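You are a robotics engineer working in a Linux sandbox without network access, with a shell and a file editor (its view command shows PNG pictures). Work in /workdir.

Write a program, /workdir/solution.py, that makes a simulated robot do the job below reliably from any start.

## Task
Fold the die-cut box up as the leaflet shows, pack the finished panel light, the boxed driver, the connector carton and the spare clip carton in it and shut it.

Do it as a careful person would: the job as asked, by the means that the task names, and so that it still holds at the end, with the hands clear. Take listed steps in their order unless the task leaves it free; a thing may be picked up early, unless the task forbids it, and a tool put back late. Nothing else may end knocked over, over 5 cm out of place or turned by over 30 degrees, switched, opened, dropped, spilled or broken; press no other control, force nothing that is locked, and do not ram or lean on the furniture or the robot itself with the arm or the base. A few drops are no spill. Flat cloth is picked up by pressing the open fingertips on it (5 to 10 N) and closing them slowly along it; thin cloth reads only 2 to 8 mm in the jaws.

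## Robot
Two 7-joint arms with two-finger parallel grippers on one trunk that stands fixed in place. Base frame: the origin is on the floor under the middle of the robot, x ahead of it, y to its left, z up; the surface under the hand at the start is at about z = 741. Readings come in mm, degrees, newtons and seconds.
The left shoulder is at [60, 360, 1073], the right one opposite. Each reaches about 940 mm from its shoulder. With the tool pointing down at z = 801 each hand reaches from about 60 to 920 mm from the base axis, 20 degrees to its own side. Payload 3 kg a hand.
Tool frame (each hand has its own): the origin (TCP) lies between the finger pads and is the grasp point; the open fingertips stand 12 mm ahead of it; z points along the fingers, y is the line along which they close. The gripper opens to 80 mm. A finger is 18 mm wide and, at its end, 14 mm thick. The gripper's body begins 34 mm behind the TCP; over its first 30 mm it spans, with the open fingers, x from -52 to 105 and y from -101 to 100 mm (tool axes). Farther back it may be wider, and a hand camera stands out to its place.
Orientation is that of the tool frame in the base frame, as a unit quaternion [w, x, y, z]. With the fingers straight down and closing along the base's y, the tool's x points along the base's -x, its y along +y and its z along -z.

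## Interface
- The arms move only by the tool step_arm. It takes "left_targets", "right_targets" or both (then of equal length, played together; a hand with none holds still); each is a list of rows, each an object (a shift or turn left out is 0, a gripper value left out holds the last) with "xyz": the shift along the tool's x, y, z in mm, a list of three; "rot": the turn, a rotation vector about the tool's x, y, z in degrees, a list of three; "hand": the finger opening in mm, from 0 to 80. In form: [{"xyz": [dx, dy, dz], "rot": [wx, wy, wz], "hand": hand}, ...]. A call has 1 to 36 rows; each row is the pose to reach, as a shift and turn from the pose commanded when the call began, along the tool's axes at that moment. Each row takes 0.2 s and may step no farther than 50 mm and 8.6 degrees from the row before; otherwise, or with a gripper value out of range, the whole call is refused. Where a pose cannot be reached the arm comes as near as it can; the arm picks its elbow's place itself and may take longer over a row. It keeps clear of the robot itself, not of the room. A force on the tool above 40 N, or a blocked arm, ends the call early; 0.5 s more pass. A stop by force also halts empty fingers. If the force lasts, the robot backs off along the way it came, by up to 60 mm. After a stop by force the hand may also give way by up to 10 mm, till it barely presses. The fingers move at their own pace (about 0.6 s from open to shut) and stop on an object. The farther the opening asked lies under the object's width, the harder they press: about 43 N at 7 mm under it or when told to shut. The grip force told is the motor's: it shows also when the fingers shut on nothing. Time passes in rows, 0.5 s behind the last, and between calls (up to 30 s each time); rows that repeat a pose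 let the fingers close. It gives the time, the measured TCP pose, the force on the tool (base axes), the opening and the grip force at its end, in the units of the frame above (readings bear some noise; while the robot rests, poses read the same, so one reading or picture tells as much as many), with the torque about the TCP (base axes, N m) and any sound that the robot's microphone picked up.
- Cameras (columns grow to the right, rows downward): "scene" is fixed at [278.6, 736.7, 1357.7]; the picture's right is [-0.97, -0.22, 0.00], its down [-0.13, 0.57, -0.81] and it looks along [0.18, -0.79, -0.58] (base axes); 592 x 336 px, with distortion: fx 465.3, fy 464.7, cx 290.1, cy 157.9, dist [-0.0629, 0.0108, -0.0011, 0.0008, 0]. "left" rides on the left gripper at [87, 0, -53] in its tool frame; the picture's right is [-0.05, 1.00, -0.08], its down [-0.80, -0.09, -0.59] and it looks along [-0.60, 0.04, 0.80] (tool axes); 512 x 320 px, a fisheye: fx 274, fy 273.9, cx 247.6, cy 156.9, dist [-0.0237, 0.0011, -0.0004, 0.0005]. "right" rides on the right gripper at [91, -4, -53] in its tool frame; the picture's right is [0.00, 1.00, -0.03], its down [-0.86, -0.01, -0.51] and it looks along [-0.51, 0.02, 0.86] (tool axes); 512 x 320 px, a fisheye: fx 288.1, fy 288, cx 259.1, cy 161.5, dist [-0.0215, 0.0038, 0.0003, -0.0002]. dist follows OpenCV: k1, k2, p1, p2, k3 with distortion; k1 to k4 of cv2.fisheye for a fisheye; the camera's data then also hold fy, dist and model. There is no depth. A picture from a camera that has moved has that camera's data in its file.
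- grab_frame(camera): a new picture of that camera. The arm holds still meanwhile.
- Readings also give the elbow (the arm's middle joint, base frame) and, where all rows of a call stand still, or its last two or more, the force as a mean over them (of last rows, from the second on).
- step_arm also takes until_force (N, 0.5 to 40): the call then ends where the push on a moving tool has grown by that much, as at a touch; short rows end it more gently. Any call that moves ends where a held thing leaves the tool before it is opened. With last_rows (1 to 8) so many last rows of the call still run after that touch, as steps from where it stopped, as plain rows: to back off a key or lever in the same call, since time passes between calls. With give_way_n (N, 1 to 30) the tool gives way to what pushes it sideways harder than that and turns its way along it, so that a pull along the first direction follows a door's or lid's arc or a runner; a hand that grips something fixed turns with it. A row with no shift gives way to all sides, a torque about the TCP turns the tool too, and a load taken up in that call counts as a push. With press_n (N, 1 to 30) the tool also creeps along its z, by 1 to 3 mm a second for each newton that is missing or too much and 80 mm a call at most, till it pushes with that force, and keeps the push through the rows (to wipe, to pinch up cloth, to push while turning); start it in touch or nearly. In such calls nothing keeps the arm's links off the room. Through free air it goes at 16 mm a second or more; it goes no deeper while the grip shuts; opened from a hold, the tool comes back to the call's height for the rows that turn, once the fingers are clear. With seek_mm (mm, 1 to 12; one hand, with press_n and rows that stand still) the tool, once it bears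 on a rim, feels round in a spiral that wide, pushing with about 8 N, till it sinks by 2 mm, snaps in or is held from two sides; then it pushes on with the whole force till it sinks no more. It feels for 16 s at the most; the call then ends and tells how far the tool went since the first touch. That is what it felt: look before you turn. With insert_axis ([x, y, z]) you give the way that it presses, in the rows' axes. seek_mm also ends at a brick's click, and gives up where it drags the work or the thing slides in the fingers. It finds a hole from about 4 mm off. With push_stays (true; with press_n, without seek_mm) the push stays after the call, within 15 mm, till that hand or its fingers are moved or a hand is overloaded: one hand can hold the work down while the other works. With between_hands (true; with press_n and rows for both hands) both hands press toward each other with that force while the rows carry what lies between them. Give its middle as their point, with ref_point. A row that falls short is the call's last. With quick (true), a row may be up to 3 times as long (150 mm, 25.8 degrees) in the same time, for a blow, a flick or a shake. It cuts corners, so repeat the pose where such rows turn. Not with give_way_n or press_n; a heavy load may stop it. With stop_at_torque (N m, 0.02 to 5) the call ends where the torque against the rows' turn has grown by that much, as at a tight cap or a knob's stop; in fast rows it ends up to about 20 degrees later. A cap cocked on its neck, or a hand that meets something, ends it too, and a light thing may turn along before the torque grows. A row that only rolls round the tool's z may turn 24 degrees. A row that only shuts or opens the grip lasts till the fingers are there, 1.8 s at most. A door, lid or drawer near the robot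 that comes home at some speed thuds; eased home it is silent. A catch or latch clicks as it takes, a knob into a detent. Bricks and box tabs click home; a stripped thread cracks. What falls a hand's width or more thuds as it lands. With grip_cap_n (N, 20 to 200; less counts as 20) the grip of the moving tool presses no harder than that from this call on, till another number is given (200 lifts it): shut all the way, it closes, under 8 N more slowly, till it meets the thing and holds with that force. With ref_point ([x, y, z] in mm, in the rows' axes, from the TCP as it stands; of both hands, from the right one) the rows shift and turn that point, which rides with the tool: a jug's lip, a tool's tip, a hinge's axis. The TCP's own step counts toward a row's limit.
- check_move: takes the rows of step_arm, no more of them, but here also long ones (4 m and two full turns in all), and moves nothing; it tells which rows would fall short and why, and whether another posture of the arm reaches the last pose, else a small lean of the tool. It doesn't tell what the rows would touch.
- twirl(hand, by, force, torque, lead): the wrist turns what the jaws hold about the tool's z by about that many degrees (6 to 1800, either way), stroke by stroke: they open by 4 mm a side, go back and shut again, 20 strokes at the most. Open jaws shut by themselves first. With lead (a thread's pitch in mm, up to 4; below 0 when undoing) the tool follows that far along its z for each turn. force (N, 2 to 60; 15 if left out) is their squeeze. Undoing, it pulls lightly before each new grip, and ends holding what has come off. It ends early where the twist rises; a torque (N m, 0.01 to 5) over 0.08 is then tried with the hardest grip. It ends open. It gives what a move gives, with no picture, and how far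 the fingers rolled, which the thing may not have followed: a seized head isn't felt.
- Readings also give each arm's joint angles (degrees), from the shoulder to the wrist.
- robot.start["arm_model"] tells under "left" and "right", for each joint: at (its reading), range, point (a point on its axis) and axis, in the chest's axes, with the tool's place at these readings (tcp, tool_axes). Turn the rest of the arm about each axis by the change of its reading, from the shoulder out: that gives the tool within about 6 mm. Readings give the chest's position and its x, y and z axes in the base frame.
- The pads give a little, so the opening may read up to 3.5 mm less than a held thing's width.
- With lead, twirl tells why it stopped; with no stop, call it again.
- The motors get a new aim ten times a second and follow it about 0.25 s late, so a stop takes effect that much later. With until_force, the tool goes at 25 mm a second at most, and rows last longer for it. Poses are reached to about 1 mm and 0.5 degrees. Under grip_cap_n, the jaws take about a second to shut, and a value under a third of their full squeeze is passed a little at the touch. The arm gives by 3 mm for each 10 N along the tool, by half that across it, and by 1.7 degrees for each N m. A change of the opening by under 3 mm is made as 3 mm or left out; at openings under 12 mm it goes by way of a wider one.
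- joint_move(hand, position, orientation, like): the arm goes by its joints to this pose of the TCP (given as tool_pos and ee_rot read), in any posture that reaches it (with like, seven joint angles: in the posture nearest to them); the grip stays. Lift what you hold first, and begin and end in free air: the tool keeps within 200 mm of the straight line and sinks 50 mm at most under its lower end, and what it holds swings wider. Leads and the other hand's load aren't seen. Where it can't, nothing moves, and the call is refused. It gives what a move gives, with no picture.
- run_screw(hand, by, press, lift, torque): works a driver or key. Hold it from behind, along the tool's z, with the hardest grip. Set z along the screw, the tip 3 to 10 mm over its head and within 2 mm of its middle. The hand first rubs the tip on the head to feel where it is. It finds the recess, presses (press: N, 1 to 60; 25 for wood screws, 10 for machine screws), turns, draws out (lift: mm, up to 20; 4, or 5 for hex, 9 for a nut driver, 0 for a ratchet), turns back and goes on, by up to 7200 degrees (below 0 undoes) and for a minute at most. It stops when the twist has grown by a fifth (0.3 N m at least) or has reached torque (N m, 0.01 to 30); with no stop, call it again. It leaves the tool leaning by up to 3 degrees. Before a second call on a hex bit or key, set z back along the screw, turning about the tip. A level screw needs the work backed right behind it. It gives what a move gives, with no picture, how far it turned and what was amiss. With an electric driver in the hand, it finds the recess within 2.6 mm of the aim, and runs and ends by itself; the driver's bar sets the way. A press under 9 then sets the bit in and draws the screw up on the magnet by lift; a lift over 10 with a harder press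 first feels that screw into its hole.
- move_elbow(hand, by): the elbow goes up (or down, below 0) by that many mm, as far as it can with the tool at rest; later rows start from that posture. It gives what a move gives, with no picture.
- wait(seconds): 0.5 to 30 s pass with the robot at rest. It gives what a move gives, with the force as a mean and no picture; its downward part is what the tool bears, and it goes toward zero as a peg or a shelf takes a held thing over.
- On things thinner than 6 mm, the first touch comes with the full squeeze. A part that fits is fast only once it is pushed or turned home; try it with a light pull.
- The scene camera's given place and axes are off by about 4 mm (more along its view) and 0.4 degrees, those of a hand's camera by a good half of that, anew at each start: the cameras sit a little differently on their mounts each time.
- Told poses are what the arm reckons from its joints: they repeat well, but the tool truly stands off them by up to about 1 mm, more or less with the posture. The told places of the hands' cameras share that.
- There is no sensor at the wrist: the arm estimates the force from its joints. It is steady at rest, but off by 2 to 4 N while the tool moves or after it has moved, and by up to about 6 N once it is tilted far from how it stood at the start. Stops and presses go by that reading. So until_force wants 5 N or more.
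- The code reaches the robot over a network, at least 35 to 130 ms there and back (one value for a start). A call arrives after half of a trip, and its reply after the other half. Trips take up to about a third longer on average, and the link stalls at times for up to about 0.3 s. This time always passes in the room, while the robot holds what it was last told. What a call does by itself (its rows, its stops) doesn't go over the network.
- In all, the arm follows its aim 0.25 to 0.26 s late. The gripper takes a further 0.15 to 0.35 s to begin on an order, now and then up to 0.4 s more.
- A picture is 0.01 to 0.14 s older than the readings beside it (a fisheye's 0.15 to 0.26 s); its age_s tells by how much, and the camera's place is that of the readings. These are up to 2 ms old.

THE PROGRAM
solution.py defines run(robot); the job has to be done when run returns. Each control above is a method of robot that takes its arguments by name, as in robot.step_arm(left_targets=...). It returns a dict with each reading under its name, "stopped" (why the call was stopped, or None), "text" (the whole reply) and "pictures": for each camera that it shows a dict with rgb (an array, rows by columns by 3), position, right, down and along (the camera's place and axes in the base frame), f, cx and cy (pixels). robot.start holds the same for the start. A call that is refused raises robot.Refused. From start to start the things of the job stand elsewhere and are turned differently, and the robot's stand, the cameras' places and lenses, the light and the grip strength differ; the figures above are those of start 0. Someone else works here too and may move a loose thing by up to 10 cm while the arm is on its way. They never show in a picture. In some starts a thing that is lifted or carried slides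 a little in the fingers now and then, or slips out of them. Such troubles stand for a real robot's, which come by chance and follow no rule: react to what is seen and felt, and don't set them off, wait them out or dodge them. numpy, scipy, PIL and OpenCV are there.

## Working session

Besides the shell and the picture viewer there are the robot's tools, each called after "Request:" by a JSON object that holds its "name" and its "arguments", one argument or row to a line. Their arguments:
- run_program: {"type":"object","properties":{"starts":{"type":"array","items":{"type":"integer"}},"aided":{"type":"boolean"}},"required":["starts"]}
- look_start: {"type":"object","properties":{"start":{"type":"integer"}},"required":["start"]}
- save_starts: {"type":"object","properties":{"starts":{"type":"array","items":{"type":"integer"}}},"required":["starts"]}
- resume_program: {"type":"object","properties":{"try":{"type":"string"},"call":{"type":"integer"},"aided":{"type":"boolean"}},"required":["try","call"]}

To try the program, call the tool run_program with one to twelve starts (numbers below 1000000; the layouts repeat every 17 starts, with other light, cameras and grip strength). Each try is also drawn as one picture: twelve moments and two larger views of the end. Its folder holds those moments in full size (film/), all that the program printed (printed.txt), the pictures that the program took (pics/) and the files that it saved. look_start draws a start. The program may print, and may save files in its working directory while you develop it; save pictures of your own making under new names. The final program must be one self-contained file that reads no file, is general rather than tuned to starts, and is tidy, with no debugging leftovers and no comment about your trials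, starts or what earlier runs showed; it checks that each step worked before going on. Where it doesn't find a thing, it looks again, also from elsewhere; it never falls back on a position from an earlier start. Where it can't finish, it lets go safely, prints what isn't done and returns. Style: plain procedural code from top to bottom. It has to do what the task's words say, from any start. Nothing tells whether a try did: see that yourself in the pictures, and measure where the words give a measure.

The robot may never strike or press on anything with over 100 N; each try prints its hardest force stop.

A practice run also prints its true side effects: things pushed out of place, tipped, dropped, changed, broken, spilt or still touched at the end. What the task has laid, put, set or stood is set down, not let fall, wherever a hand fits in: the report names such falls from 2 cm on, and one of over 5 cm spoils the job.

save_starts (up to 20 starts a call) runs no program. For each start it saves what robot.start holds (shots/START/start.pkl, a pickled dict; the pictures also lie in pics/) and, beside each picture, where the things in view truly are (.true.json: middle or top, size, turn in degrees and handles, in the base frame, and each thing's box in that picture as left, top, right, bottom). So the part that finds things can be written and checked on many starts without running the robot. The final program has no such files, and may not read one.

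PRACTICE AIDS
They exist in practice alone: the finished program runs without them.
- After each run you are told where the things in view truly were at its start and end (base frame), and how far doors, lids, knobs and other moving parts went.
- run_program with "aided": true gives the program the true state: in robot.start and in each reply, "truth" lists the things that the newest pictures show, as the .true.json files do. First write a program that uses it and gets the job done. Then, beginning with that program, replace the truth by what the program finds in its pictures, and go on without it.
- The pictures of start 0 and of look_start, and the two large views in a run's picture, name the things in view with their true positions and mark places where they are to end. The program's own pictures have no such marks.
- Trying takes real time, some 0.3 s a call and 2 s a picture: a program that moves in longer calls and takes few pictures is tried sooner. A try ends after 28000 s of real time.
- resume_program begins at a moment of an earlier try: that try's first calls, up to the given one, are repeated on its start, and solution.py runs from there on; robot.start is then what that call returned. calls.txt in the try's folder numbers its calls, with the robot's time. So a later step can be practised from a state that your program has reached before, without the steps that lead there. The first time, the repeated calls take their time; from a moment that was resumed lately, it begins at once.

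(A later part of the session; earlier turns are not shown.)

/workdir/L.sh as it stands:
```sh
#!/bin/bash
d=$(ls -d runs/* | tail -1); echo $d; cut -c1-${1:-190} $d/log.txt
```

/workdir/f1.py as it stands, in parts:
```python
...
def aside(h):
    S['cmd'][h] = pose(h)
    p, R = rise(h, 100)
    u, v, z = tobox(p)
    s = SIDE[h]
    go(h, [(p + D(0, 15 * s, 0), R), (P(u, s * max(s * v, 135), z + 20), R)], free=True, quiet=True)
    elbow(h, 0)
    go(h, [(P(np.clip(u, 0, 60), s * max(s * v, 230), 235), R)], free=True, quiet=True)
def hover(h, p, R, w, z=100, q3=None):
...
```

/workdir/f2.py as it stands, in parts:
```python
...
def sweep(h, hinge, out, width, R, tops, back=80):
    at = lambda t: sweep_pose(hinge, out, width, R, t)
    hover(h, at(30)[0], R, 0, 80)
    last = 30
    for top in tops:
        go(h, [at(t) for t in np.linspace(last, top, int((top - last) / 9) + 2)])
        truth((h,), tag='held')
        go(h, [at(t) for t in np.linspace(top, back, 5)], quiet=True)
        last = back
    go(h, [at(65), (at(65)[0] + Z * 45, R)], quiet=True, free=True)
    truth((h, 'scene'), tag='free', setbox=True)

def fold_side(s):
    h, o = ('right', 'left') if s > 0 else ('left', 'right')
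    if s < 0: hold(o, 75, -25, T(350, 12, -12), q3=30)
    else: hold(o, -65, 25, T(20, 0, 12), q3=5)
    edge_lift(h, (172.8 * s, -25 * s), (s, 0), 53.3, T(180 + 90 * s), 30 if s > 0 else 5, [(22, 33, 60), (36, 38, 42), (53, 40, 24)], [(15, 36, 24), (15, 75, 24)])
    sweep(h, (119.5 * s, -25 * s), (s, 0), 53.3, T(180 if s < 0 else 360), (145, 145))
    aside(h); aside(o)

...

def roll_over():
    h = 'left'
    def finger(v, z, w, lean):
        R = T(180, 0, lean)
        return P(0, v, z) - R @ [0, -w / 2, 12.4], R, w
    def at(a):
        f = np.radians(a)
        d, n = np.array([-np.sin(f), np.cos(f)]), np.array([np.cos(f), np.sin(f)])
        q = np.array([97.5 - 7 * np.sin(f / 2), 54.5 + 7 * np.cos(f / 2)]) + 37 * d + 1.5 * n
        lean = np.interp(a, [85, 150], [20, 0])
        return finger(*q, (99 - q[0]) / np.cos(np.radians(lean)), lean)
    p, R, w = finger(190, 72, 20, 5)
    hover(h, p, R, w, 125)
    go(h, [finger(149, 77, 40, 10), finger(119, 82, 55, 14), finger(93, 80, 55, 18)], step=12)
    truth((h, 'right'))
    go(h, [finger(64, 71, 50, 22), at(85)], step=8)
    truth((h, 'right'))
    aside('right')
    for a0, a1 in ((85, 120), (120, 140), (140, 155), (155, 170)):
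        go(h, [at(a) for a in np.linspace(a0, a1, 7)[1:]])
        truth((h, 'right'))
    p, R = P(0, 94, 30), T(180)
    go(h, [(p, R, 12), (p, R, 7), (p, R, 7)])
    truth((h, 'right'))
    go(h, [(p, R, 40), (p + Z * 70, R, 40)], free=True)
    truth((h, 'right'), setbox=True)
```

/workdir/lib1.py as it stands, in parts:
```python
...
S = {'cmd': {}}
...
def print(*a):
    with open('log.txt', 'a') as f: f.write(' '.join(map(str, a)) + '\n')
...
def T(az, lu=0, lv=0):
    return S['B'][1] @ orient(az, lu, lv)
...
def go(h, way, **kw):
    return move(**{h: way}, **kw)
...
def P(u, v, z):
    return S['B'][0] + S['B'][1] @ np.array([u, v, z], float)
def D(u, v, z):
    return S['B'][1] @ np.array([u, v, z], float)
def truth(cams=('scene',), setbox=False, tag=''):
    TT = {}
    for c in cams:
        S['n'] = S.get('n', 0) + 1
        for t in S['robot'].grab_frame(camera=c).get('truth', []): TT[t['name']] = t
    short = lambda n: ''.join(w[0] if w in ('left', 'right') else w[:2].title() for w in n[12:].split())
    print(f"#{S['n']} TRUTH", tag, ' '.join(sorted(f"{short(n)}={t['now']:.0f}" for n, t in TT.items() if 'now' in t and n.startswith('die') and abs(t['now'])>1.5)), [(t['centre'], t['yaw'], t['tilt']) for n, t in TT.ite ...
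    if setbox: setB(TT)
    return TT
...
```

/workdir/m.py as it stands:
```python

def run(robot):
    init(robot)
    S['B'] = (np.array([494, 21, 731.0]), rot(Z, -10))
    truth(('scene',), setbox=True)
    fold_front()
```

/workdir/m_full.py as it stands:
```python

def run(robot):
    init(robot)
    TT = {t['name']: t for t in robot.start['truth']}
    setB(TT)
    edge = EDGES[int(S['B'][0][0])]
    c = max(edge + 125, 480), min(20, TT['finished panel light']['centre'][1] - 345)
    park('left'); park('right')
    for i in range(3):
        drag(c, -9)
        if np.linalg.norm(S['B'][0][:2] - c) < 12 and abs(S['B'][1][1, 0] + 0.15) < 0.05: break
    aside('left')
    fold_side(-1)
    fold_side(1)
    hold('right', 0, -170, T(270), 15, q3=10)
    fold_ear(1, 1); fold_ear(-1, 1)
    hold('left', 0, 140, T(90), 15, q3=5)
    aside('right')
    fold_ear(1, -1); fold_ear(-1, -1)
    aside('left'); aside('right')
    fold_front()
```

Request:
{"name": "resume_program", "arguments": {
  "try": "runs/031_start12",
  "call": 159,
  "aided": true
}}

```text
start 12: the program ran to its end; ended at 327 s after 61 calls; force stops 6, the hardest at 71 N; side effects: pz box inner is still touched; picture: runs/037_start12/film.png
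truly, at the start (base frame, mm): die-cut box middle [546.0, 13.0, 733.0], turned 170.0 degrees; finished panel light middle [522.0, 382.0, 820.0], turned 4.0 degrees; die-cut box inside top [545.0, 11.0, 734.0], turned 170.0 degrees; boxed driver middle [453.0, -428.0, 742.0], turned -17.0 degrees; connector carton middle [631.0, -510.0, 741.0], turned -179.0 degrees; spare clip carton middle [709.0, -329.0, 741.0], turned -95.0 degrees; die-cut box right side middle [402.0, 37.0, 733.0], turned to 0.0 degrees (shut 90.0, open 0.0); die-cut box right front ear middle [423.0, 159.0, 733.0], turned to 0.0 degrees (shut 90.0, open 0.0); die-cut box front wall middle [567.0, 135.0, 733.0], turned to -0.0 degrees (shut 90.0, open 0.0); die-cut box wall top middle [572.0, 165.0, 733.0], turned to -0.0 degrees (shut 90.0, open 0.0); die-cut box inner wall middle [577.0, 194.0, 733.0], turned to -0.0 degrees (shut 90.0, open 0.0); die-cut box right back ear middle [381.0, -85.0, 733.0], turned to 0.0 degrees (shut 90.0, open 0.0); die-cut box back wall middle [525.0, -110.0, 733.0], turned to -0.0 degrees (shut 90.0, open 0.0); die-cut box lid middle [505.0, -227.0, 733.0], turned to 0.0 degrees (shut 90.0, open 0.0); die-cut box lid flap middle [486.0, -340.0, 733.0], turned to 0.0 degrees (shut 90.0, open 0.0); spring clip middle [450.0, 371.0, 819.0], turned to -0.0 degrees (shut 0.0, open 140.0)
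truly, at the end (base frame, mm): die-cut box middle [501.0, 12.0, 733.0], turned 170.0 degrees; finished panel light middle [522.0, 382.0, 820.0], turned 4.0 degrees; die-cut box inside top [501.0, 11.0, 734.0], turned 170.0 degrees; boxed driver middle [453.0, -428.0, 742.0], turned -17.0 degrees; connector carton middle [631.0, -510.0, 741.0], turned -179.0 degrees; spare clip carton middle [709.0, -329.0, 741.0], turned -95.0 degrees; die-cut box wall top middle [517.0, 103.0, 788.0], turned to 52.8 degrees (shut 90.0, open 0.0); die-cut box inner wall middle [512.0, 74.0, 792.0], turned to 29.3 degrees (shut 90.0, open 0.0); die-cut box front wall middle [517.0, 107.0, 759.0], turned to 93.3 degrees (shut 90.0, open 0.0); die-cut box left front ear middle [611.0, 76.0, 763.0], turned to 114.7 degrees (shut 90.0, open 0.0); die-cut box right front ear middle [418.0, 108.0, 763.0], turned to 118.8 degrees (shut 90.0, open 0.0); die-cut box left side middle [623.0, -9.0, 759.0], turned to 81.2 degrees (shut 90.0, open 0.0); die-cut box right side middle [379.0, 34.0, 759.0], turned to 80.4 degrees (shut 90.0, open 0.0); die-cut box left back ear middle [578.0, -98.0, 763.0], turned to 88.2 degrees (shut 90.0, open 0.0); die-cut box right back ear middle [391.0, -64.0, 764.0], turned to 89.7 degrees (shut 90.0, open 0.0); die-cut box back wall middle [479.0, -110.0, 733.0], turned to 0.0 degrees (shut 90.0, open 0.0)
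truly, parts that move: die-cut box right side turns from 90 (shut) to 0 (open) degrees: 0 at the start, 0 to 81.1 on the way, 80.4 at the end; die-cut box right front ear turns from 90 (shut) to 0 (open) degrees: 0 at the start, 0 to 123.7 on the way, 118.8 at the end; die-cut box front wall turns from 90 (shut) to 0 (open) degrees: -0 at the start, -0 to 96.2 on the way, 93.3 at the end; die-cut box wall top turns from 90 (shut) to 0 (open) degrees: -0 at the start, -0 to 69.3 on the way, 52.8 at the end; die-cut box inner wall turns from 90 (shut) to 0 (open) degrees: -0 at the start, -7.3 to 29.3 on the way, 29.3 at the end; die-cut box right back ear turns from 90 (shut) to 0 (open) degrees: 0 at the start, 0 to 90.4 on the way, 89.7 at the end; die-cut box back wall turns from 90 (shut) to 0 (open) degrees: -0 at the start, -0 to -0 on the way, 0 at the end; die-cut box lid turns from 90 (shut) to 0 (open) degrees: 0 at the start, 0 to 0 on the way, -0 at the end
```

```bash
cd /workdir && ./L.sh 170 | tail -n +15
```

```text
#21 295s l [1.1, 124.9, 72.2] e [1.5, 1.1, 4.2] 0.6 F [-2, 4, 9] w 61.1 2 q 6 23 16 135 -11 21 21 
#22 TRUTH  InWa=19 WaTo=69 lBaEa=89 lFrEa=91 lSi=74 rBaEa=90 rFrEa=90 rSi=74 [([495.0, 20.0, 733.0], 170.0, 0)]
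#25 TRUTH free InWa=7 WaTo=32 lBaEa=89 lFrEa=91 lSi=74 rBaEa=90 rFrEa=90 rSi=74 [([495.0, 20.0, 733.0], 170.0, 0)]
#26 302s l [0.4, 153.2, 45.4] e [0.4, 0.7, 0.4] 0.5 F [1, 0, 1] w 3.0 27 q 8 26 11 135 -15 18 22 
#27 TRUTH  FrWa=6 InWa=17 WaTo=66 lBaEa=89 lFrEa=91 lSi=74 rBaEa=90 rFrEa=90 rSi=74 [([495.0, 20.0, 733.0], 170.0, 0)]
#28 305s l [-0.1, 98.8, 92.8] e [-0.1, 2.3, 0.8] 0.6 F [-3, 4, 0] w 3.0 27 q 12 20 14 134 -12 26 27 
#30 TRUTH  FrWa=87 InWa=-7 WaTo=12 lBaEa=89 lFrEa=91 lSi=74 rBaEa=90 rFrEa=90 rSi=74 [([495.0, 21.0, 733.0], 170.0, 0)]
#31 309s l [-0.1, 133.2, 125.5] e [-0.1, 0.3, -0.5] 0.2 F [-1, -1, 0] w 39.9 0 q 7 14 16 136 -8 29 20 
#33 TRUTH  FrWa=42 WaTo=33 lBaEa=89 lFrEa=91 lSi=74 rBaEa=90 rFrEa=90 rSi=74 [([495.0, 21.0, 733.0], 170.0, 0)]
#35 313s l [0.4, 123.1, 83.2] e [0.4, 0.2, -0.1] 0.4 F [0, 0, 0] w 54.5 0 q -9 24 31 137 16 19 -6 
#37 TRUTH  FrWa=84 InWa=3 WaTo=44 lBaEa=89 lFrEa=91 lSi=74 rBaEa=90 rFrEa=91 rSi=74 [([495.0, 21.0, 733.0], 170.0, 0)]
#38 315s l [1.4, 84.6, 70.9] e [1.4, 2.9, 2.7] 0.5 F [-2, 10, 7] w 44.6 0 q -8 28 33 135 16 16 -3 
#40 TRUTH  FrWa=96 InWa=10 WaTo=56 lBaEa=89 lFrEa=120 lSi=77 rBaEa=90 rFrEa=122 rSi=75 [([495.0, 21.0, 733.0], 170.0, 0)]
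elbow right 40.8 19.6
#44 322s l [3.7, 79.1, 72.8] e [3.7, -1.7, 23.0] 6.0 F [1, 0, 6] w 43.6 0 q 0 26 26 134 11 17 2 STOP in row 6 (left hand): the force on the tool passed its limit at 49 N 
#46 TRUTH  FrWa=95 InWa=11 WaTo=59 lBaEa=89 lFrEa=121 lSi=77 rBaEa=90 rFrEa=121 rSi=77 [([496.0, 16.0, 733.0], 169.0, 0)]
#47 323s l [4.6, 78.9, 72.2] e [4.6, -4.3, 31.2] 9.6 F [1, 1, 5] w 47.2 1 q 5 25 22 134 8 17 6 STOP in row 2 (left hand): the force on the tool passed its limit at 51 N (
#49 TRUTH  FrWa=95 InWa=12 WaTo=59 lBaEa=89 lFrEa=123 lSi=78 rBaEa=90 rFrEa=123 rSi=78 [([496.0, 14.0, 733.0], 170.0, 0)]
#50 324s l [6.2, 77.9, 73.3] e [6.2, -8.5, 37.8] 10.1 F [2, -2, 6] w 48.2 0 q 9 25 18 134 5 18 10 STOP in row 3 (left hand): the force on the tool passed its limit at 64 
#52 TRUTH  FrWa=92 InWa=21 WaTo=56 lBaEa=88 lFrEa=118 lSi=78 rBaEa=90 rFrEa=116 rSi=79 [([497.0, 9.0, 733.0], 169.0, 0)]
#53 325s l [6.9, 71.9, 74.7] e [6.9, -18.9, 43.4] 7.2 F [0, -2, 5] w 23.8 1 q 14 24 14 133 1 19 15 STOP in row 2 (left hand): the force on the tool passed its limit at 54
#55 TRUTH  FrWa=86 InWa=22 WaTo=63 lBaEa=88 lFrEa=112 lSi=79 rBaEa=90 rFrEa=110 rSi=80 [([498.0, 11.0, 733.0], 170.0, 0)]
#56 326s l [7.7, 71.2, 75.2] e [7.7, -22.8, 45.2] 6.0 F [-1, -1, 7] w 11.9 0 q 16 24 12 132 0 20 16 STOP in row 2 (left hand): the force on the tool passed its limit at 7
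#58 TRUTH  FrWa=93 InWa=21 WaTo=57 lBaEa=88 lFrEa=116 lSi=81 rBaEa=90 rFrEa=116 rSi=81 [([501.0, 17.0, 733.0], 170.0, 0)]
#59 327s l [9.0, 74.5, 72.4] e [9.0, -19.5, -27.6] 5.2 F [0, 1, 7] w 39.9 0 q 17 24 11 132 -1 19 17 STOP in row 2 (left hand): the force on the tool passed its limit at 5
#61 TRUTH  FrWa=93 InWa=29 WaTo=53 lBaEa=88 lFrEa=115 lSi=81 rBaEa=90 rFrEa=119 rSi=80 [([501.0, 12.0, 733.0], 170.0, 0)]
```

```bash
cd /workdir && ls runs/037_start12/pics | grep png | tr '\n' ' '; cat tile.py
```

```text
194_scene.png 208_left.png 210_left.png 212_left.png 214_left.png 216_left.png 219_left.png 220_scene.png 222_left.png 224_left.png 225_right.png 227_left.png 228_right.png 232_left.png 233_right.png 235_left.png 236_right.png 241_left.png 242_right.png 244_left.png 245_right.png 247_left.png 248_right.png 250_left.png 251_right.png 253_left.png 254_right.png 256_left.png 257_right.png import sys,numpy as np,cv2
from PIL import Image
def tile(ims,out,cols=2,sc=1.0):
    ims=[cv2.resize(i,None,fx=sc,fy=sc,interpolation=cv2.INTER_CUBIC if sc>1 else cv2.INTER_AREA) if sc!=1 else i for i in ims]
    h=max(i.shape[0] for i in ims);w=max(i.shape[1] for i in ims)
    rows=(len(ims)+cols-1)//cols
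    M=np.zeros((rows*h,cols*w,3),np.uint8)
    for k,i in enumerate(ims): M[k//cols*h:k//cols*h+i.shape[0],k%cols*w:k%cols*w+i.shape[1]]=i
    Image.fromarray(M).save(out)
if __name__=='__main__':
    out,cols,sc=sys.argv[1],int(sys.argv[2]),float(sys.argv[3])
    ims=[]
    for f in sys.argv[4:]:
        i=np.array(Image.open(f).convert('RGB')); cv2.putText(i,f.split('/')[-1][:-4],(3,12),0,0.4,(255,255,0),1); ims.append(i)
    tile(ims,out,cols,sc)
```

```bash
cd /workdir/runs/037_start12/pics && python ../../../tile.py ../../../v/a.png 2 1.0 228_right.png 233_right.png 236_right.png 236_left.png 242_right.png 241_left.png
```

```text
Traceback (most recent call last):
  File "/workdir/runs/037_start12/pics/../../../tile.py", line 14, in <module>
    i=np.array(Image.open(f).convert('RGB')); cv2.putText(i,f.split('/')[-1][:-4],(3,12),0,0.4,(255,255,0),1); ims.append(i)
               ~~~~~~~~~~^^^
FileNotFoundError: [Errno 2] No such file or directory: '236_left.png'
```

View /workdir/v/a.png

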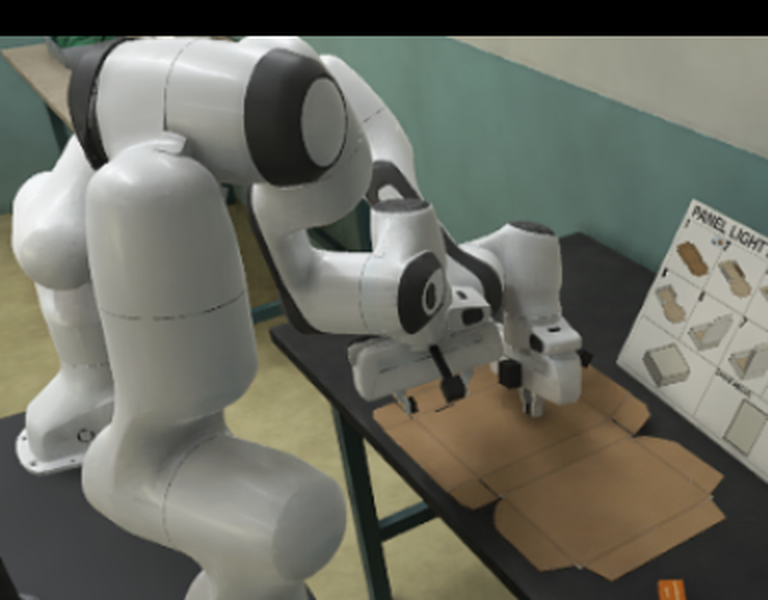

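```bash
cd /workdir/runs/037_start12/pics && python ../../../tile.py ../../../v/a.png 2 1.0 224_left.png 232_left.png 235_left.png 256_left.png
```

```text
(no output)
```

View /workdir/v/a.png

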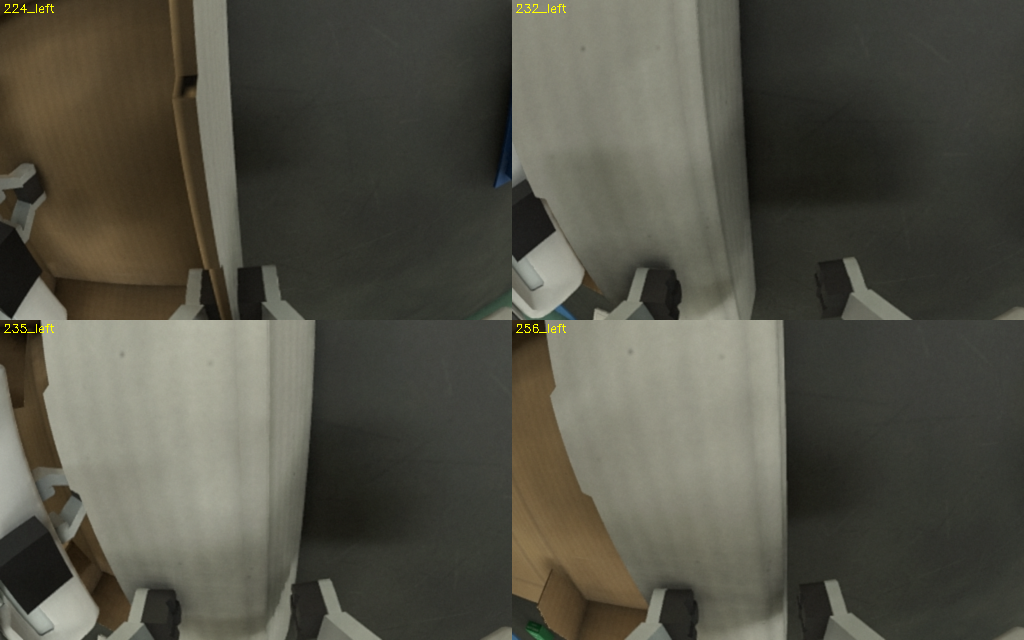

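```bash
cd /workdir && grep -n "grab_frame" runs/037_start12/calls.txt | sed -n '78,100p' | cut -c1-80; python - <<'E'
s=open('f2.py').read()
i=s.index("def roll_over")
s=s[:i]+'''def roll_over():
    h = 'left'
    e = lambda a: np.array([np.cos(np.radians(a)), np.sin(np.radians(a))])
    def at(wall, slope, r, lean, w=None):
        top = np.array([97.5, 1.5]) + 53 * e(wall)
        q = top + 7 * e(wall + min(0.8 * (slope - wall), 90)) + r * e(slope) + 1.5 * e(slope - 90)
        R = T(180, 0, lean)
        if w is not None: return P(0, *q) - R @ [0, -w / 2 - 14, 12.4], R, w
        w = (top + 1.5 * e(wall - 90) - q) @ e(wall - 90) / (e(-lean) @ e(wall - 90))
        return P(0, *q) - R @ [0, -w / 2, 12.4], R, w
    p, R, w = at(42, 75, 39, 5, 30)
    hover(h, p + D(0, 22, 0), R, w, 125)
    go(h, [(p, R, w), at(60, 99, 40, 12, 50), at(78, 125, 41, 18, 60), at(82, 150, 43, 22, 56)], step=10)
    truth((h, 'right'))
    go(h, [at(82, 162, 31, 22), at(82, 172, 31, 22)], step=4)
    truth((h, 'right'))
    go(h, [at(82, 180, 31, 22)], step=2)
    truth((h, 'right'))
    go(h, [at(88, 184, 31, 20)], step=2)
    truth((h, 'right'))
    aside('right')
    for a0, a1 in ((184, 200), (200, 220), (220, 245), (245, 260)):
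        r = go(h, [at(89, a, 31, np.interp(a, [184, 240], [20, 0])) for a in np.linspace(a0, a1, 7)[1:]])
        truth((h, 'right'))
        if r['stopped']: return
    p, R = P(0, 94, 33), T(180)
    go(h, [(p, R, 12), (p, R, 7), (p, R, 7)])
    truth((h, 'right'))
    go(h, [(p, R, 40), (p + Z * 70, R, 40)], free=True)
    truth((h, 'right'), setbox=True)
'''
open('f2.py','w').write(s)
E
cat lib1.py f1.py f2.py m.py > solution.py
```

```text
(no output)
```

Request:
{"name": "resume_program", "arguments": {
  "try": "runs/031_start12",
  "call": 159,
  "aided": true
}}

```text
start 12: the program ran to its end; ended at 326 s after 55 calls; force stops 1, the hardest at 44 N; side effects: pz box inner is still touched; picture: runs/038_start12/film.png
truly, at the start (base frame, mm): die-cut box middle [546.0, 13.0, 733.0], turned 170.0 degrees; finished panel light middle [522.0, 382.0, 820.0], turned 4.0 degrees; die-cut box inside top [545.0, 11.0, 734.0], turned 170.0 degrees; boxed driver middle [453.0, -428.0, 742.0], turned -17.0 degrees; connector carton middle [631.0, -510.0, 741.0], turned -179.0 degrees; spare clip carton middle [709.0, -329.0, 741.0], turned -95.0 degrees; die-cut box right side middle [402.0, 37.0, 733.0], turned to 0.0 degrees (shut 90.0, open 0.0); die-cut box right front ear middle [423.0, 159.0, 733.0], turned to 0.0 degrees (shut 90.0, open 0.0); die-cut box front wall middle [567.0, 135.0, 733.0], turned to -0.0 degrees (shut 90.0, open 0.0); die-cut box wall top middle [572.0, 165.0, 733.0], turned to -0.0 degrees (shut 90.0, open 0.0); die-cut box inner wall middle [577.0, 194.0, 733.0], turned to -0.0 degrees (shut 90.0, open 0.0); die-cut box right back ear middle [381.0, -85.0, 733.0], turned to 0.0 degrees (shut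 90.0, open 0.0); die-cut box back wall middle [525.0, -110.0, 733.0], turned to -0.0 degrees (shut 90.0, open 0.0); die-cut box lid middle [505.0, -227.0, 733.0], turned to 0.0 degrees (shut 90.0, open 0.0); die-cut box lid flap middle [486.0, -340.0, 733.0], turned to 0.0 degrees (shut 90.0, open 0.0); spring clip middle [450.0, 371.0, 819.0], turned to -0.0 degrees (shut 0.0, open 140.0)
truly, at the end (base frame, mm): die-cut box middle [496.0, 14.0, 733.0], turned 169.0 degrees; finished panel light middle [522.0, 382.0, 820.0], turned 4.0 degrees; die-cut box inside top [495.0, 12.0, 734.0], turned 169.0 degrees; boxed driver middle [453.0, -428.0, 742.0], turned -17.0 degrees; connector carton middle [631.0, -510.0, 741.0], turned -179.0 degrees; spare clip carton middle [709.0, -329.0, 741.0], turned -95.0 degrees; die-cut box wall top middle [513.0, 104.0, 787.0], turned to 68.4 degrees (shut 90.0, open 0.0); die-cut box inner wall middle [507.0, 76.0, 793.0], turned to 8.3 degrees (shut 90.0, open 0.0); die-cut box front wall middle [514.0, 108.0, 759.0], turned to 93.0 degrees (shut 90.0, open 0.0); die-cut box left front ear middle [607.0, 75.0, 763.0], turned to 118.3 degrees (shut 90.0, open 0.0); die-cut box right front ear middle [415.0, 111.0, 763.0], turned to 118.5 degrees (shut 90.0, open 0.0); die-cut box left side middle [617.0, -9.0, 759.0], turned to 81.5 degrees (shut 90.0, open 0.0); die-cut box right side middle [375.0, 37.0, 759.0], turned to 82.1 degrees (shut 90.0, open 0.0); die-cut box left back ear middle [571.0, -97.0, 763.0], turned to 88.7 degrees (shut 90.0, open 0.0); die-cut box right back ear middle [386.0, -61.0, 763.0], turned to 90.2 degrees (shut 90.0, open 0.0); die-cut box back wall middle [473.0, -108.0, 733.0], turned to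 0.0 degrees (shut 90.0, open 0.0)
truly, parts that move: die-cut box right side turns from 90 (shut) to 0 (open) degrees: 0 at the start, 0 to 83.4 on the way, 82.1 at the end; die-cut box right front ear turns from 90 (shut) to 0 (open) degrees: 0 at the start, 0 to 123 on the way, 118.5 at the end; die-cut box front wall turns from 90 (shut) to 0 (open) degrees: -0 at the start, -0 to 93.7 on the way, 93 at the end; die-cut box wall top turns from 90 (shut) to 0 (open) degrees: -0 at the start, -0 to 69.7 on the way, 68.4 at the end; die-cut box inner wall turns from 90 (shut) to 0 (open) degrees: -0 at the start, -6.5 to 18.8 on the way, 8.3 at the end; die-cut box right back ear turns from 90 (shut) to 0 (open) degrees: 0 at the start, 0 to 90.4 on the way, 90.2 at the end; die-cut box back wall turns from 90 (shut) to 0 (open) degrees: -0 at the start, -0 to -0 on the way, 0 at the end; die-cut box lid turns from 90 (shut) to 0 (open) degrees: 0 at the start, 0 to 0 on the way, -0 at the end
```

```bash
cd /workdir && ./L.sh 170 | tail -n +22
```

```text
#31 309s l [0.6, 132.7, 124.9] e [0.6, -0.2, -1.1] 0.2 F [0, -2, 1] w 39.9 0 q 7 15 16 136 -8 29 19 
#33 TRUTH  FrWa=41 WaTo=33 lBaEa=89 lFrEa=91 lSi=74 rBaEa=90 rFrEa=90 rSi=74 [([495.0, 20.0, 733.0], 169.0, 0)]
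#35 314s l [0.3, 106.8, 76.9] e [0.3, -0.1, -0.5] 0.3 F [0, 0, 2] w 55.4 0 q -11 27 34 135 20 19 -10 
#37 TRUTH  FrWa=86 InWa=7 WaTo=55 lBaEa=89 lFrEa=100 lSi=74 rBaEa=90 rFrEa=99 rSi=74 [([495.0, 20.0, 733.0], 169.0, 0)]
#38 316s l [0.7, 89.9, 69.4] e [0.7, -1.6, 2.6] 0.4 F [-1, -1, 11] w 40.6 2 q -9 29 34 135 20 17 -9 
#40 TRUTH  FrWa=91 InWa=9 WaTo=63 lBaEa=89 lFrEa=114 lSi=78 rBaEa=90 rFrEa=114 rSi=78 [([495.0, 20.0, 733.0], 169.0, 0)]
#41 317s l [0.5, 88.9, 66.7] e [0.5, -1.7, 4.9] 0.6 F [0, -3, 14] w 41.2 5 q -9 29 34 135 20 17 -10 
#43 TRUTH  FrWa=92 InWa=10 WaTo=66 lBaEa=89 lFrEa=118 lSi=80 rBaEa=90 rFrEa=117 rSi=80 [([495.0, 20.0, 733.0], 169.0, 0)]
#44 318s l [0.6, 85.9, 66.0] e [0.6, 0.7, 5.8] 0.7 F [-3, 5, 18] w 39.9 1 q -6 28 31 135 19 16 -7 
#46 TRUTH  FrWa=94 InWa=11 WaTo=67 lBaEa=89 lFrEa=122 lSi=81 rBaEa=90 rFrEa=121 rSi=82 [([495.0, 20.0, 733.0], 169.0, 0)]
elbow right 41.3 20.4
#50 324s l [1.2, 85.1, 65.7] e [1.2, 1.3, 12.9] 1.2 F [-10, 8, 35] w 39.9 1 q 2 27 24 134 14 17 0 
#52 TRUTH  FrWa=93 InWa=13 WaTo=70 lBaEa=89 lFrEa=123 lSi=83 rBaEa=90 rFrEa=123 rSi=83 [([496.0, 19.0, 733.0], 169.0, 0)]
#53 325s l [2.7, 84.4, 67.8] e [2.7, -0.3, 21.7] 8.4 F [0, 1, 7] w 50.5 0 q 2 26 24 134 14 17 0 STOP in row 2 (left hand): the force on the tool passed its limit at 44 N 
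#55 TRUTH  FrWa=93 InWa=8 WaTo=68 lBaEa=89 lFrEa=118 lSi=82 rBaEa=90 rFrEa=119 rSi=82 [([496.0, 14.0, 733.0], 169.0, 0)]
```

```bash
cd /workdir
python - <<'E'
s=open('f2.py').read()
s=s.replace("""        go(h, [at(t) for t in np.linspace(last, top, int((top - last) / 9) + 2)])
        truth((h,), tag='held')
        go(h, [at(t) for t in np.linspace(top, back, 5)], quiet=True)
""","""        go(h, [at(t) for t in np.linspace(last, top, int((top - last) / 9) + 2)], quiet=last != 30)
        held = truth((h,), quiet=True)
        go(h, [at(t) for t in np.linspace(top, back, 5)], quiet=True)
        free = truth((h,), quiet=True)
        print([(n[12:], held[n]['now'], free[n]['now']) for n in held if n in free and 'now' in held[n] and abs(held[n]['now'] - free[n]['now']) > 2])
""").replace("back=80","back=70").replace("(145, 145)","(145,) * 12")
open('f2.py','w').write(s)
s=open('lib1.py').read()
s=s.replace("def truth(cams=('scene',), setbox=False, tag=''):","def truth(cams=('scene',), setbox=False, tag='', quiet=False):").replace("    print(f\"#{S['n']} TRUTH\"","    if not quiet: print(f\"#{S['n']} TRUTH\"")
open('lib1.py','w').write(s)
E
cat lib1.py f1.py f2.py m_full.py > solution.py
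```

```text
(no output)
```

Request:
{"name": "run_program", "arguments": {
  "starts": [12],
  "aided": true
}}

```text
start 12: the program ran to its end; ended at 404 s after 308 calls; force stops 2, the hardest at 48 N; side effects: pz box front is still touched; pz box inner is still touched; picture: runs/039_start12/film.png
truly, at the start (base frame, mm): die-cut box middle [546.0, 13.0, 733.0], turned 170.0 degrees; finished panel light middle [522.0, 382.0, 820.0], turned 4.0 degrees; die-cut box inside top [545.0, 11.0, 734.0], turned 170.0 degrees; boxed driver middle [453.0, -428.0, 742.0], turned -17.0 degrees; connector carton middle [631.0, -510.0, 741.0], turned -179.0 degrees; spare clip carton middle [709.0, -329.0, 741.0], turned -95.0 degrees; die-cut box right side middle [402.0, 37.0, 733.0], turned to 0.0 degrees (shut 90.0, open 0.0); die-cut box right front ear middle [423.0, 159.0, 733.0], turned to 0.0 degrees (shut 90.0, open 0.0); die-cut box front wall middle [567.0, 135.0, 733.0], turned to -0.0 degrees (shut 90.0, open 0.0); die-cut box wall top middle [572.0, 165.0, 733.0], turned to -0.0 degrees (shut 90.0, open 0.0); die-cut box inner wall middle [577.0, 194.0, 733.0], turned to -0.0 degrees (shut 90.0, open 0.0); die-cut box right back ear middle [381.0, -85.0, 733.0], turned to 0.0 degrees (shut 90.0, open 0.0); die-cut box back wall middle [525.0, -110.0, 733.0], turned to -0.0 degrees (shut 90.0, open 0.0); die-cut box lid middle [505.0, -227.0, 733.0], turned to 0.0 degrees (shut 90.0, open 0.0); die-cut box lid flap middle [486.0, -340.0, 733.0], turned to 0.0 degrees (shut 90.0, open 0.0); spring clip middle [450.0, 371.0, 819.0], turned to -0.0 degrees (shut 0.0, open 140.0)
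truly, at the end (base frame, mm): die-cut box middle [482.0, 12.0, 733.0], turned 165.0 degrees; finished panel light middle [522.0, 382.0, 820.0], turned 4.0 degrees; die-cut box inside top [482.0, 11.0, 734.0], turned 165.0 degrees; boxed driver middle [453.0, -428.0, 742.0], turned -17.0 degrees; connector carton middle [631.0, -510.0, 741.0], turned -179.0 degrees; spare clip carton middle [709.0, -329.0, 741.0], turned -95.0 degrees; die-cut box wall top middle [507.0, 102.0, 786.0], turned to 85.7 degrees (shut 90.0, open 0.0); die-cut box inner wall middle [499.0, 74.0, 782.0], turned to 11.7 degrees (shut 90.0, open 0.0); die-cut box front wall middle [508.0, 106.0, 759.0], turned to 91.0 degrees (shut 90.0, open 0.0); die-cut box left front ear middle [593.0, 70.0, 759.0], turned to 107.4 degrees (shut 90.0, open 0.0); die-cut box left side middle [597.0, -19.0, 759.0], turned to 90.7 degrees (shut 90.0, open 0.0); die-cut box right front ear middle [374.0, 170.0, 735.0], turned to -0.0 degrees (shut 90.0, open 0.0); die-cut box right side middle [341.0, 51.0, 735.0], turned to 5.5 degrees (shut 90.0, open 0.0); die-cut box left back ear middle [544.0, -102.0, 759.0], turned to 89.9 degrees (shut 90.0, open 0.0); die-cut box back wall middle [449.0, -107.0, 733.0], turned to 0.0 degrees (shut 90.0, open 0.0); die-cut box lid middle [417.0, -222.0, 733.0], turned to -0.0 degrees (shut 90.0, open 0.0)
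truly, parts that move: die-cut box right side turns from 90 (shut) to 0 (open) degrees: 0 at the start, 0 to 24.9 on the way, 5.5 at the end; die-cut box right front ear turns from 90 (shut) to 0 (open) degrees: 0 at the start, 0 to 0 on the way, -0 at the end; die-cut box front wall turns from 90 (shut) to 0 (open) degrees: -0 at the start, -0 to 91.6 on the way, 91 at the end; die-cut box wall top turns from 90 (shut) to 0 (open) degrees: -0 at the start, -0 to 85.7 on the way, 85.7 at the end; die-cut box inner wall turns from 90 (shut) to 0 (open) degrees: -0 at the start, -7.4 to 17.9 on the way, 11.7 at the end; die-cut box right back ear turns from 90 (shut) to 0 (open) degrees: 0 at the start, 0 to 0 on the way, -0 at the end; die-cut box back wall turns from 90 (shut) to 0 (open) degrees: -0 at the start, -0.5 to 0.1 on the way, 0 at the end; die-cut box lid turns from 90 (shut) to 0 (open) degrees: 0 at the start, 0 to 0 on the way, -0 at the end
```

```bash
cd /workdir; ./L.sh 130 | grep -v "^#[0-9]* [0-9]*s" | awk 'NR<48'; ./L.sh 150 | tail -22
```

```text
runs/039_start12
#10 TRUTH   [([489.0, 20.0, 733.0], 170.0, 0)]
#24 TRUTH  rSi=25 [([493.0, 21.0, 733.0], 170.0, 0)]
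#26 TRUTH  rSi=6 [([493.0, 21.0, 733.0], 170.0, 0)]
#28 TRUTH  rSi=6 [([493.0, 21.0, 733.0], 170.0, 0)]
#30 TRUTH  rSi=6 [([493.0, 21.0, 733.0], 170.0, 0)]
#33 TRUTH free rSi=6 [([493.0, 21.0, 733.0], 170.0, 0)]
[]
[]
[]
[]
[]
[]
[]
[]
[]
[]
[]
[]
#85 TRUTH free rSi=5 [([493.0, 22.0, 733.0], 170.0, 0)]
elbow left -17.2 -4.6
elbow right 47.0 15.1
elbow right 4.1 27.1
#105 TRUTH  lSi=6 rSi=5 [([489.0, 20.0, 733.0], 169.0, 0)]
#112 TRUTH  lSi=25 rSi=5 [([482.0, 22.0, 736.0], 168.0, 2)]
#114 TRUTH  lSi=49 rSi=5 [([482.0, 22.0, 733.0], 168.0, 0)]
#116 TRUTH  lSi=70 rSi=5 [([481.0, 22.0, 733.0], 168.0, 0)]
#118 TRUTH  lSi=90 rSi=5 [([481.0, 22.0, 733.0], 168.0, 0)]
#121 TRUTH free lSi=43 rSi=5 [([482.0, 22.0, 733.0], 168.0, 0)]
[('left side', 135.0, 68.3)]
[('left side', 135.7, 72.1)]
[('left side', 136.1, 74.6)]
[('left side', 136.0, 76.3)]
[('left side', 135.8, 77.4)]
[('left side', 136.1, 78.3)]
[('left side', 136.1, 78.9)]
[('left side', 135.8, 79.4)]
[('left side', 135.9, 79.7)]
[('left side', 135.9, 79.9)]
[('left side', 135.7, 80.1)]
[('left side', 135.7, 80.2)]
#173 TRUTH free lSi=80 rSi=5 [([477.0, 20.0, 733.0], 166.0, 0)]
elbow right 44.8 4.3
#186 TRUTH held lFrEa=116 lSi=83 [([477.0, 21.0, 733.0], 166.0, 0)]
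#188 TRUTH free lFrEa=59 lSi=80 [([477.0, 21.0, 733.0], 166.0, 0)]
#192 TRUTH pinched lFrEa=172 lSi=90 [([481.0, 19.0, 733.0], 165.0, 0)]
#195 TRUTH free lFrEa=90 lSi=79 [([481.0, 19.0, 733.0], 165.0, 0)]
#275 TRUTH free InWa=6 WaTo=32 lBaEa=90 lFrEa=90 lSi=79 rSi=5 [([482.0, 16.0, 733.0], 164.0, 0)]
#276 377s l [0.6, 153.3, 44.9] e [0.6, 0.8, -0.1] 0.5 F [2, 0, 1] w 3.0 26 q 8 27 11 134 -15 19 17 
#277 TRUTH  FrWa=6 InWa=16 WaTo=66 lBaEa=90 lFrEa=90 lSi=79 rSi=5 [([482.0, 16.0, 733.0], 164.0, 0)]
#278 381s l [0.4, 98.4, 92.2] e [0.4, 1.9, 0.2] 0.6 F [0, 4, 1] w 3.0 27 q 12 21 15 133 -12 26 22 
#280 TRUTH  FrWa=88 InWa=-7 WaTo=11 lBaEa=90 lFrEa=90 lSi=79 rSi=5 [([482.0, 17.0, 733.0], 165.0, 0)]
#281 384s l [-0.6, 133.6, 125.4] e [-0.6, 0.7, -0.6] 0.2 F [0, -1, -1] w 39.9 0 q 7 15 16 136 -8 29 15 
#283 TRUTH  FrWa=42 WaTo=33 lBaEa=90 lFrEa=90 lSi=79 rSi=5 [([482.0, 17.0, 733.0], 165.0, 0)]
#285 389s l [-0.2, 107.2, 78.0] e [-0.2, 0.3, 0.6] 0.4 F [0, -1, 1] w 55.4 0 q -12 27 36 136 19 20 -12 
#287 TRUTH  FrWa=87 InWa=6 WaTo=53 lBaEa=90 lFrEa=95 lSi=79 rSi=5 [([482.0, 17.0, 733.0], 165.0, 0)]
#288 391s l [0.2, 91.4, 69.7] e [0.2, -0.1, 2.9] 0.5 F [-1, -3, 6] w 40.3 2 q -10 29 35 135 18 18 -11 
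#290 TRUTH  FrWa=90 InWa=9 WaTo=64 lBaEa=90 lFrEa=105 lSi=81 rSi=5 [([482.0, 17.0, 733.0], 165.0, 0)]
#291 392s l [0.1, 89.7, 64.8] e [0.1, -1.0, 3.0] 0.6 F [-3, -3, 8] w 40.3 2 q -10 30 35 135 18 18 -11 
#293 TRUTH  FrWa=90 InWa=10 WaTo=72 lBaEa=90 lFrEa=109 lSi=84 rSi=5 [([482.0, 17.0, 733.0], 165.0, 0)]
#294 394s l [0.8, 87.5, 63.5] e [0.8, 2.3, 3.3] 0.6 F [-1, 3, 7] w 41.9 0 q -7 29 32 135 16 17 -8 
#296 TRUTH  FrWa=92 InWa=11 WaTo=73 lBaEa=90 lFrEa=111 lSi=85 rSi=5 [([482.0, 17.0, 733.0], 165.0, 0)]
elbow right 44.7 21.7
#300 401s l [1.2, 84.1, 59.3] e [1.2, 0.3, 6.5] 0.9 F [-3, 0, 16] w 40.3 1 q 1 27 25 134 11 17 -1 
#302 TRUTH  FrWa=91 InWa=12 WaTo=84 lBaEa=90 lFrEa=111 lSi=90 rSi=5 [([482.0, 16.0, 733.0], 165.0, 0)]
#303 403s l [1.2, 81.9, 59.9] e [1.2, -2.8, 13.8] 1.4 F [-11, -4, 33] w 35.3 8 q 12 26 15 134 4 18 7 
#305 TRUTH  FrWa=90 InWa=16 WaTo=85 lBaEa=90 lFrEa=110 lSi=92 rSi=5 [([482.0, 16.0, 733.0], 165.0, 0)]
#306 404s l [2.5, 81.1, 62.1] e [2.5, -7.1, 22.5] 6.6 F [-1, 1, 4] w 44.9 0 q 16 25 12 133 2 19 10 STOP in row 4 (left hand): the force on the tool pa
#308 TRUTH  FrWa=91 InWa=12 WaTo=86 lBaEa=90 lFrEa=108 lSi=91 rSi=6 [([482.0, 12.0, 733.0], 165.0, 0)]
```

```bash
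cd /workdir
./L.sh 130 | grep -E "^#(1[5-9]|2[0-9]|3[0-9]|10[0-9]|11[0-9]|12[0-9]) " ; grep -B1 "TRUTH held" runs/031_start12/log.txt | head -12 | cut -c1-120
```

```text
#20 45s l [-142.1, 24.8, 13.7] e [-2.9, 0.5, -0.1] 0.3 F [-8, 0, 2] w 60.7 2 q 46 24 -3 150 -11 2 -45 
#21 46s l [-140.4, 25.4, 13.6] e [-3.1, 1.1, -0.2] 0.5 F [-9, 1, 2] w 61.1 3 q 45 24 -2 150 -11 2 -45 
#22 47s l [-139.5, 25.4, 13.9] e [-3.6, 1.1, 0.1] 0.5 F [-12, 2, 4] w 61.4 3 q 45 25 -2 150 -11 2 -45 
#23 49s l [-134.0, 26.3, 36.3] e [-4.3, 2.0, -2.5] 0.7 F [-10, 2, -2] w 61.7 5 q 43 20 -1 151 -11 6 -46 
#24 TRUTH  rSi=25 [([493.0, 21.0, 733.0], 170.0, 0)]
#25 50s l [-115.5, 24.4, 47.0] e [0.4, 0.1, 0.2] 0.1 F [0, 0, 0] w 60.1 0 q 41 19 0 149 -10 8 -48 
#26 TRUTH  rSi=6 [([493.0, 21.0, 733.0], 170.0, 0)]
#27 51s l [-110.6, 24.4, 51.6] e [0.3, 0.1, -0.2] 0.1 F [0, -1, 0] w 41.9 0 q 40 19 0 148 -10 9 -48 
#28 TRUTH  rSi=6 [([493.0, 21.0, 733.0], 170.0, 0)]
#29 52s l [-103.1, 24.5, 53.2] e [-0.2, 0.2, -0.6] 0.1 F [0, -1, 1] w 23.8 0 q 39 19 0 147 -10 10 -49 
#30 TRUTH  rSi=6 [([493.0, 21.0, 733.0], 170.0, 0)]
#33 TRUTH free rSi=6 [([493.0, 21.0, 733.0], 170.0, 0)]
#35 61s l [-95.8, 24.8, 37.6] e [0.6, -0.2, -0.6] 0.3 F [0, -1, 1] w 0.0 21 q 48 23 -5 143 10 13 23 
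#100 142s r [140.0, -24.7, 15.2] e [0.7, -0.4, 0.3] 0.2 F [4, -1, 1] w 61.1 2 q 8 51 23 95 -26 40 -35 
#101 143s r [139.4, -24.7, 15.2] e [3.1, -0.4, 0.3] 0.3 F [10, -1, -1] w 62.0 4 q 8 51 23 96 -26 40 -34 
#102 144s r [138.0, -25.6, 15.1] e [3.0, -1.3, 0.2] 0.3 F [10, -1, -1] w 62.4 5 q 8 51 23 96 -26 40 -34 
#103 144s r [137.7, -25.9, 15.2] e [3.8, -1.6, 0.3] 0.4 F [13, -2, -2] w 62.7 6 q 8 51 23 96 -26 40 -34 
#104 146s r [127.0, -24.2, 39.4] e [-0.6, 0.1, -0.5] 0.4 F [0, -2, 0] w 60.4 0 q 7 47 25 99 -25 41 -34 
#105 TRUTH  lSi=6 rSi=5 [([489.0, 20.0, 733.0], 169.0, 0)]
#107 152s r [137.6, -24.6, 15.5] e [3.7, -0.3, 0.6] 0.3 F [9, 1, 1] w 62.0 5 q 8 51 23 96 -25 40 -34 
#108 152s r [136.3, -24.8, 15.5] e [3.3, -0.5, 0.6] 0.3 F [0, -1, 0] w 60.4 0 q 8 51 23 96 -25 40 -34 STOP in row 1 (left hand): t
#109 154s r [134.0, -25.2, 16.3] e [4.0, -0.9, 1.4] 0.6 F [5, -2, 2] w 61.7 3 q 8 50 23 97 -26 39 -34 
#110 155s r [132.7, -25.1, 16.3] e [4.3, -0.9, 1.4] 0.6 F [7, -3, 2] w 61.7 4 q 8 50 23 98 -26 39 -33 
#111 157s r [125.5, -26.1, 39.9] e [4.5, -1.8, 0.0] 0.4 F [8, -2, -3] w 62.0 4 q 8 46 24 100 -25 40 -33 
#112 TRUTH  lSi=25 rSi=5 [([482.0, 22.0, 736.0], 168.0, 2)]
#113 158s r [112.7, -25.7, 50.0] e [5.4, -1.4, 2.1] 0.8 F [7, -4, 2] w 62.0 4 q 7 44 25 103 -25 39 -32 
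#114 TRUTH  lSi=49 rSi=5 [([482.0, 22.0, 733.0], 168.0, 0)]
#115 159s r [106.0, -24.6, 55.2] e [3.7, -0.3, 2.3] 0.2 F [3, -4, 2] w 42.9 2 q 7 43 25 104 -24 39 -32 
#116 TRUTH  lSi=70 rSi=5 [([481.0, 22.0, 733.0], 168.0, 0)]
#117 160s r [96.5, -25.5, 55.7] e [2.2, -1.2, 0.8] 0.6 F [4, -2, -2] w 24.4 2 q 8 42 25 106 -25 38 -31 
#118 TRUTH  lSi=90 rSi=5 [([481.0, 22.0, 733.0], 168.0, 0)]
#121 TRUTH free lSi=43 rSi=5 [([482.0, 22.0, 733.0], 168.0, 0)]
#123 169s r [97.8, -24.3, 41.5] e [1.4, 0.7, 3.3] 0.6 F [3, -2, 5] w 0.0 21 q -3 47 37 108 -45 39 -106 
#36 68s l [-98.0, 25.4, 41.2] e [-1.6, 0.4, 3.0] 0.3 F [-9, 1, 8] w 0.0 21 q 49 22 -6 143 9 13 23 
#37 TRUTH held rBaEa=-10 rFrEa=-10 rSi=140 [([495.0, 20.0, 733.0], 170.0, 0)]
#39 72s l [-98.3, 25.5, 40.5] e [-2.0, 0.5, 2.3] 0.4 F [-10, 1, 9] w 0.0 22 q 49 22 -6 143 9 13 24 
#40 TRUTH held rBaEa=-10 rFrEa=-10 rSi=141 [([495.0, 21.0, 733.0], 170.0, 0)]
--
#79 140s r [99.6, -24.8, 42.5] e [3.3, 0.2, 4.3] 0.5 F [6, -3, 8] w 0.0 20 q -3 47 37 107 -44 39 -107 
#80 TRUTH held lBaEa=-5 lFrEa=-5 lSi=138 rSi=75 [([488.0, 18.0, 733.0], 168.0, 0)]
#82 144s r [99.2, -24.9, 42.4] e [2.9, 0.1, 4.2] 0.4 F [6, -1, 8] w 0.0 21 q -4 48 38 107 -45 40 -106 
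#83 TRUTH held lBaEa=-6 lFrEa=-6 lSi=138 rSi=75 [([488.0, 18.0, 733.0], 168.0, 0)]
--
#99 176s l [88.5, 75.2, 42.8] e [-0.2, -0.1, -0.4] 0.4 F [-1, 0, -1] w 5.9 0 q 56 42 -28 110 32 38 25 
#100 TRUTH held lFrEa=117 lSi=77 [([488.0, 19.0, 733.0], 168.0, 0)]
```

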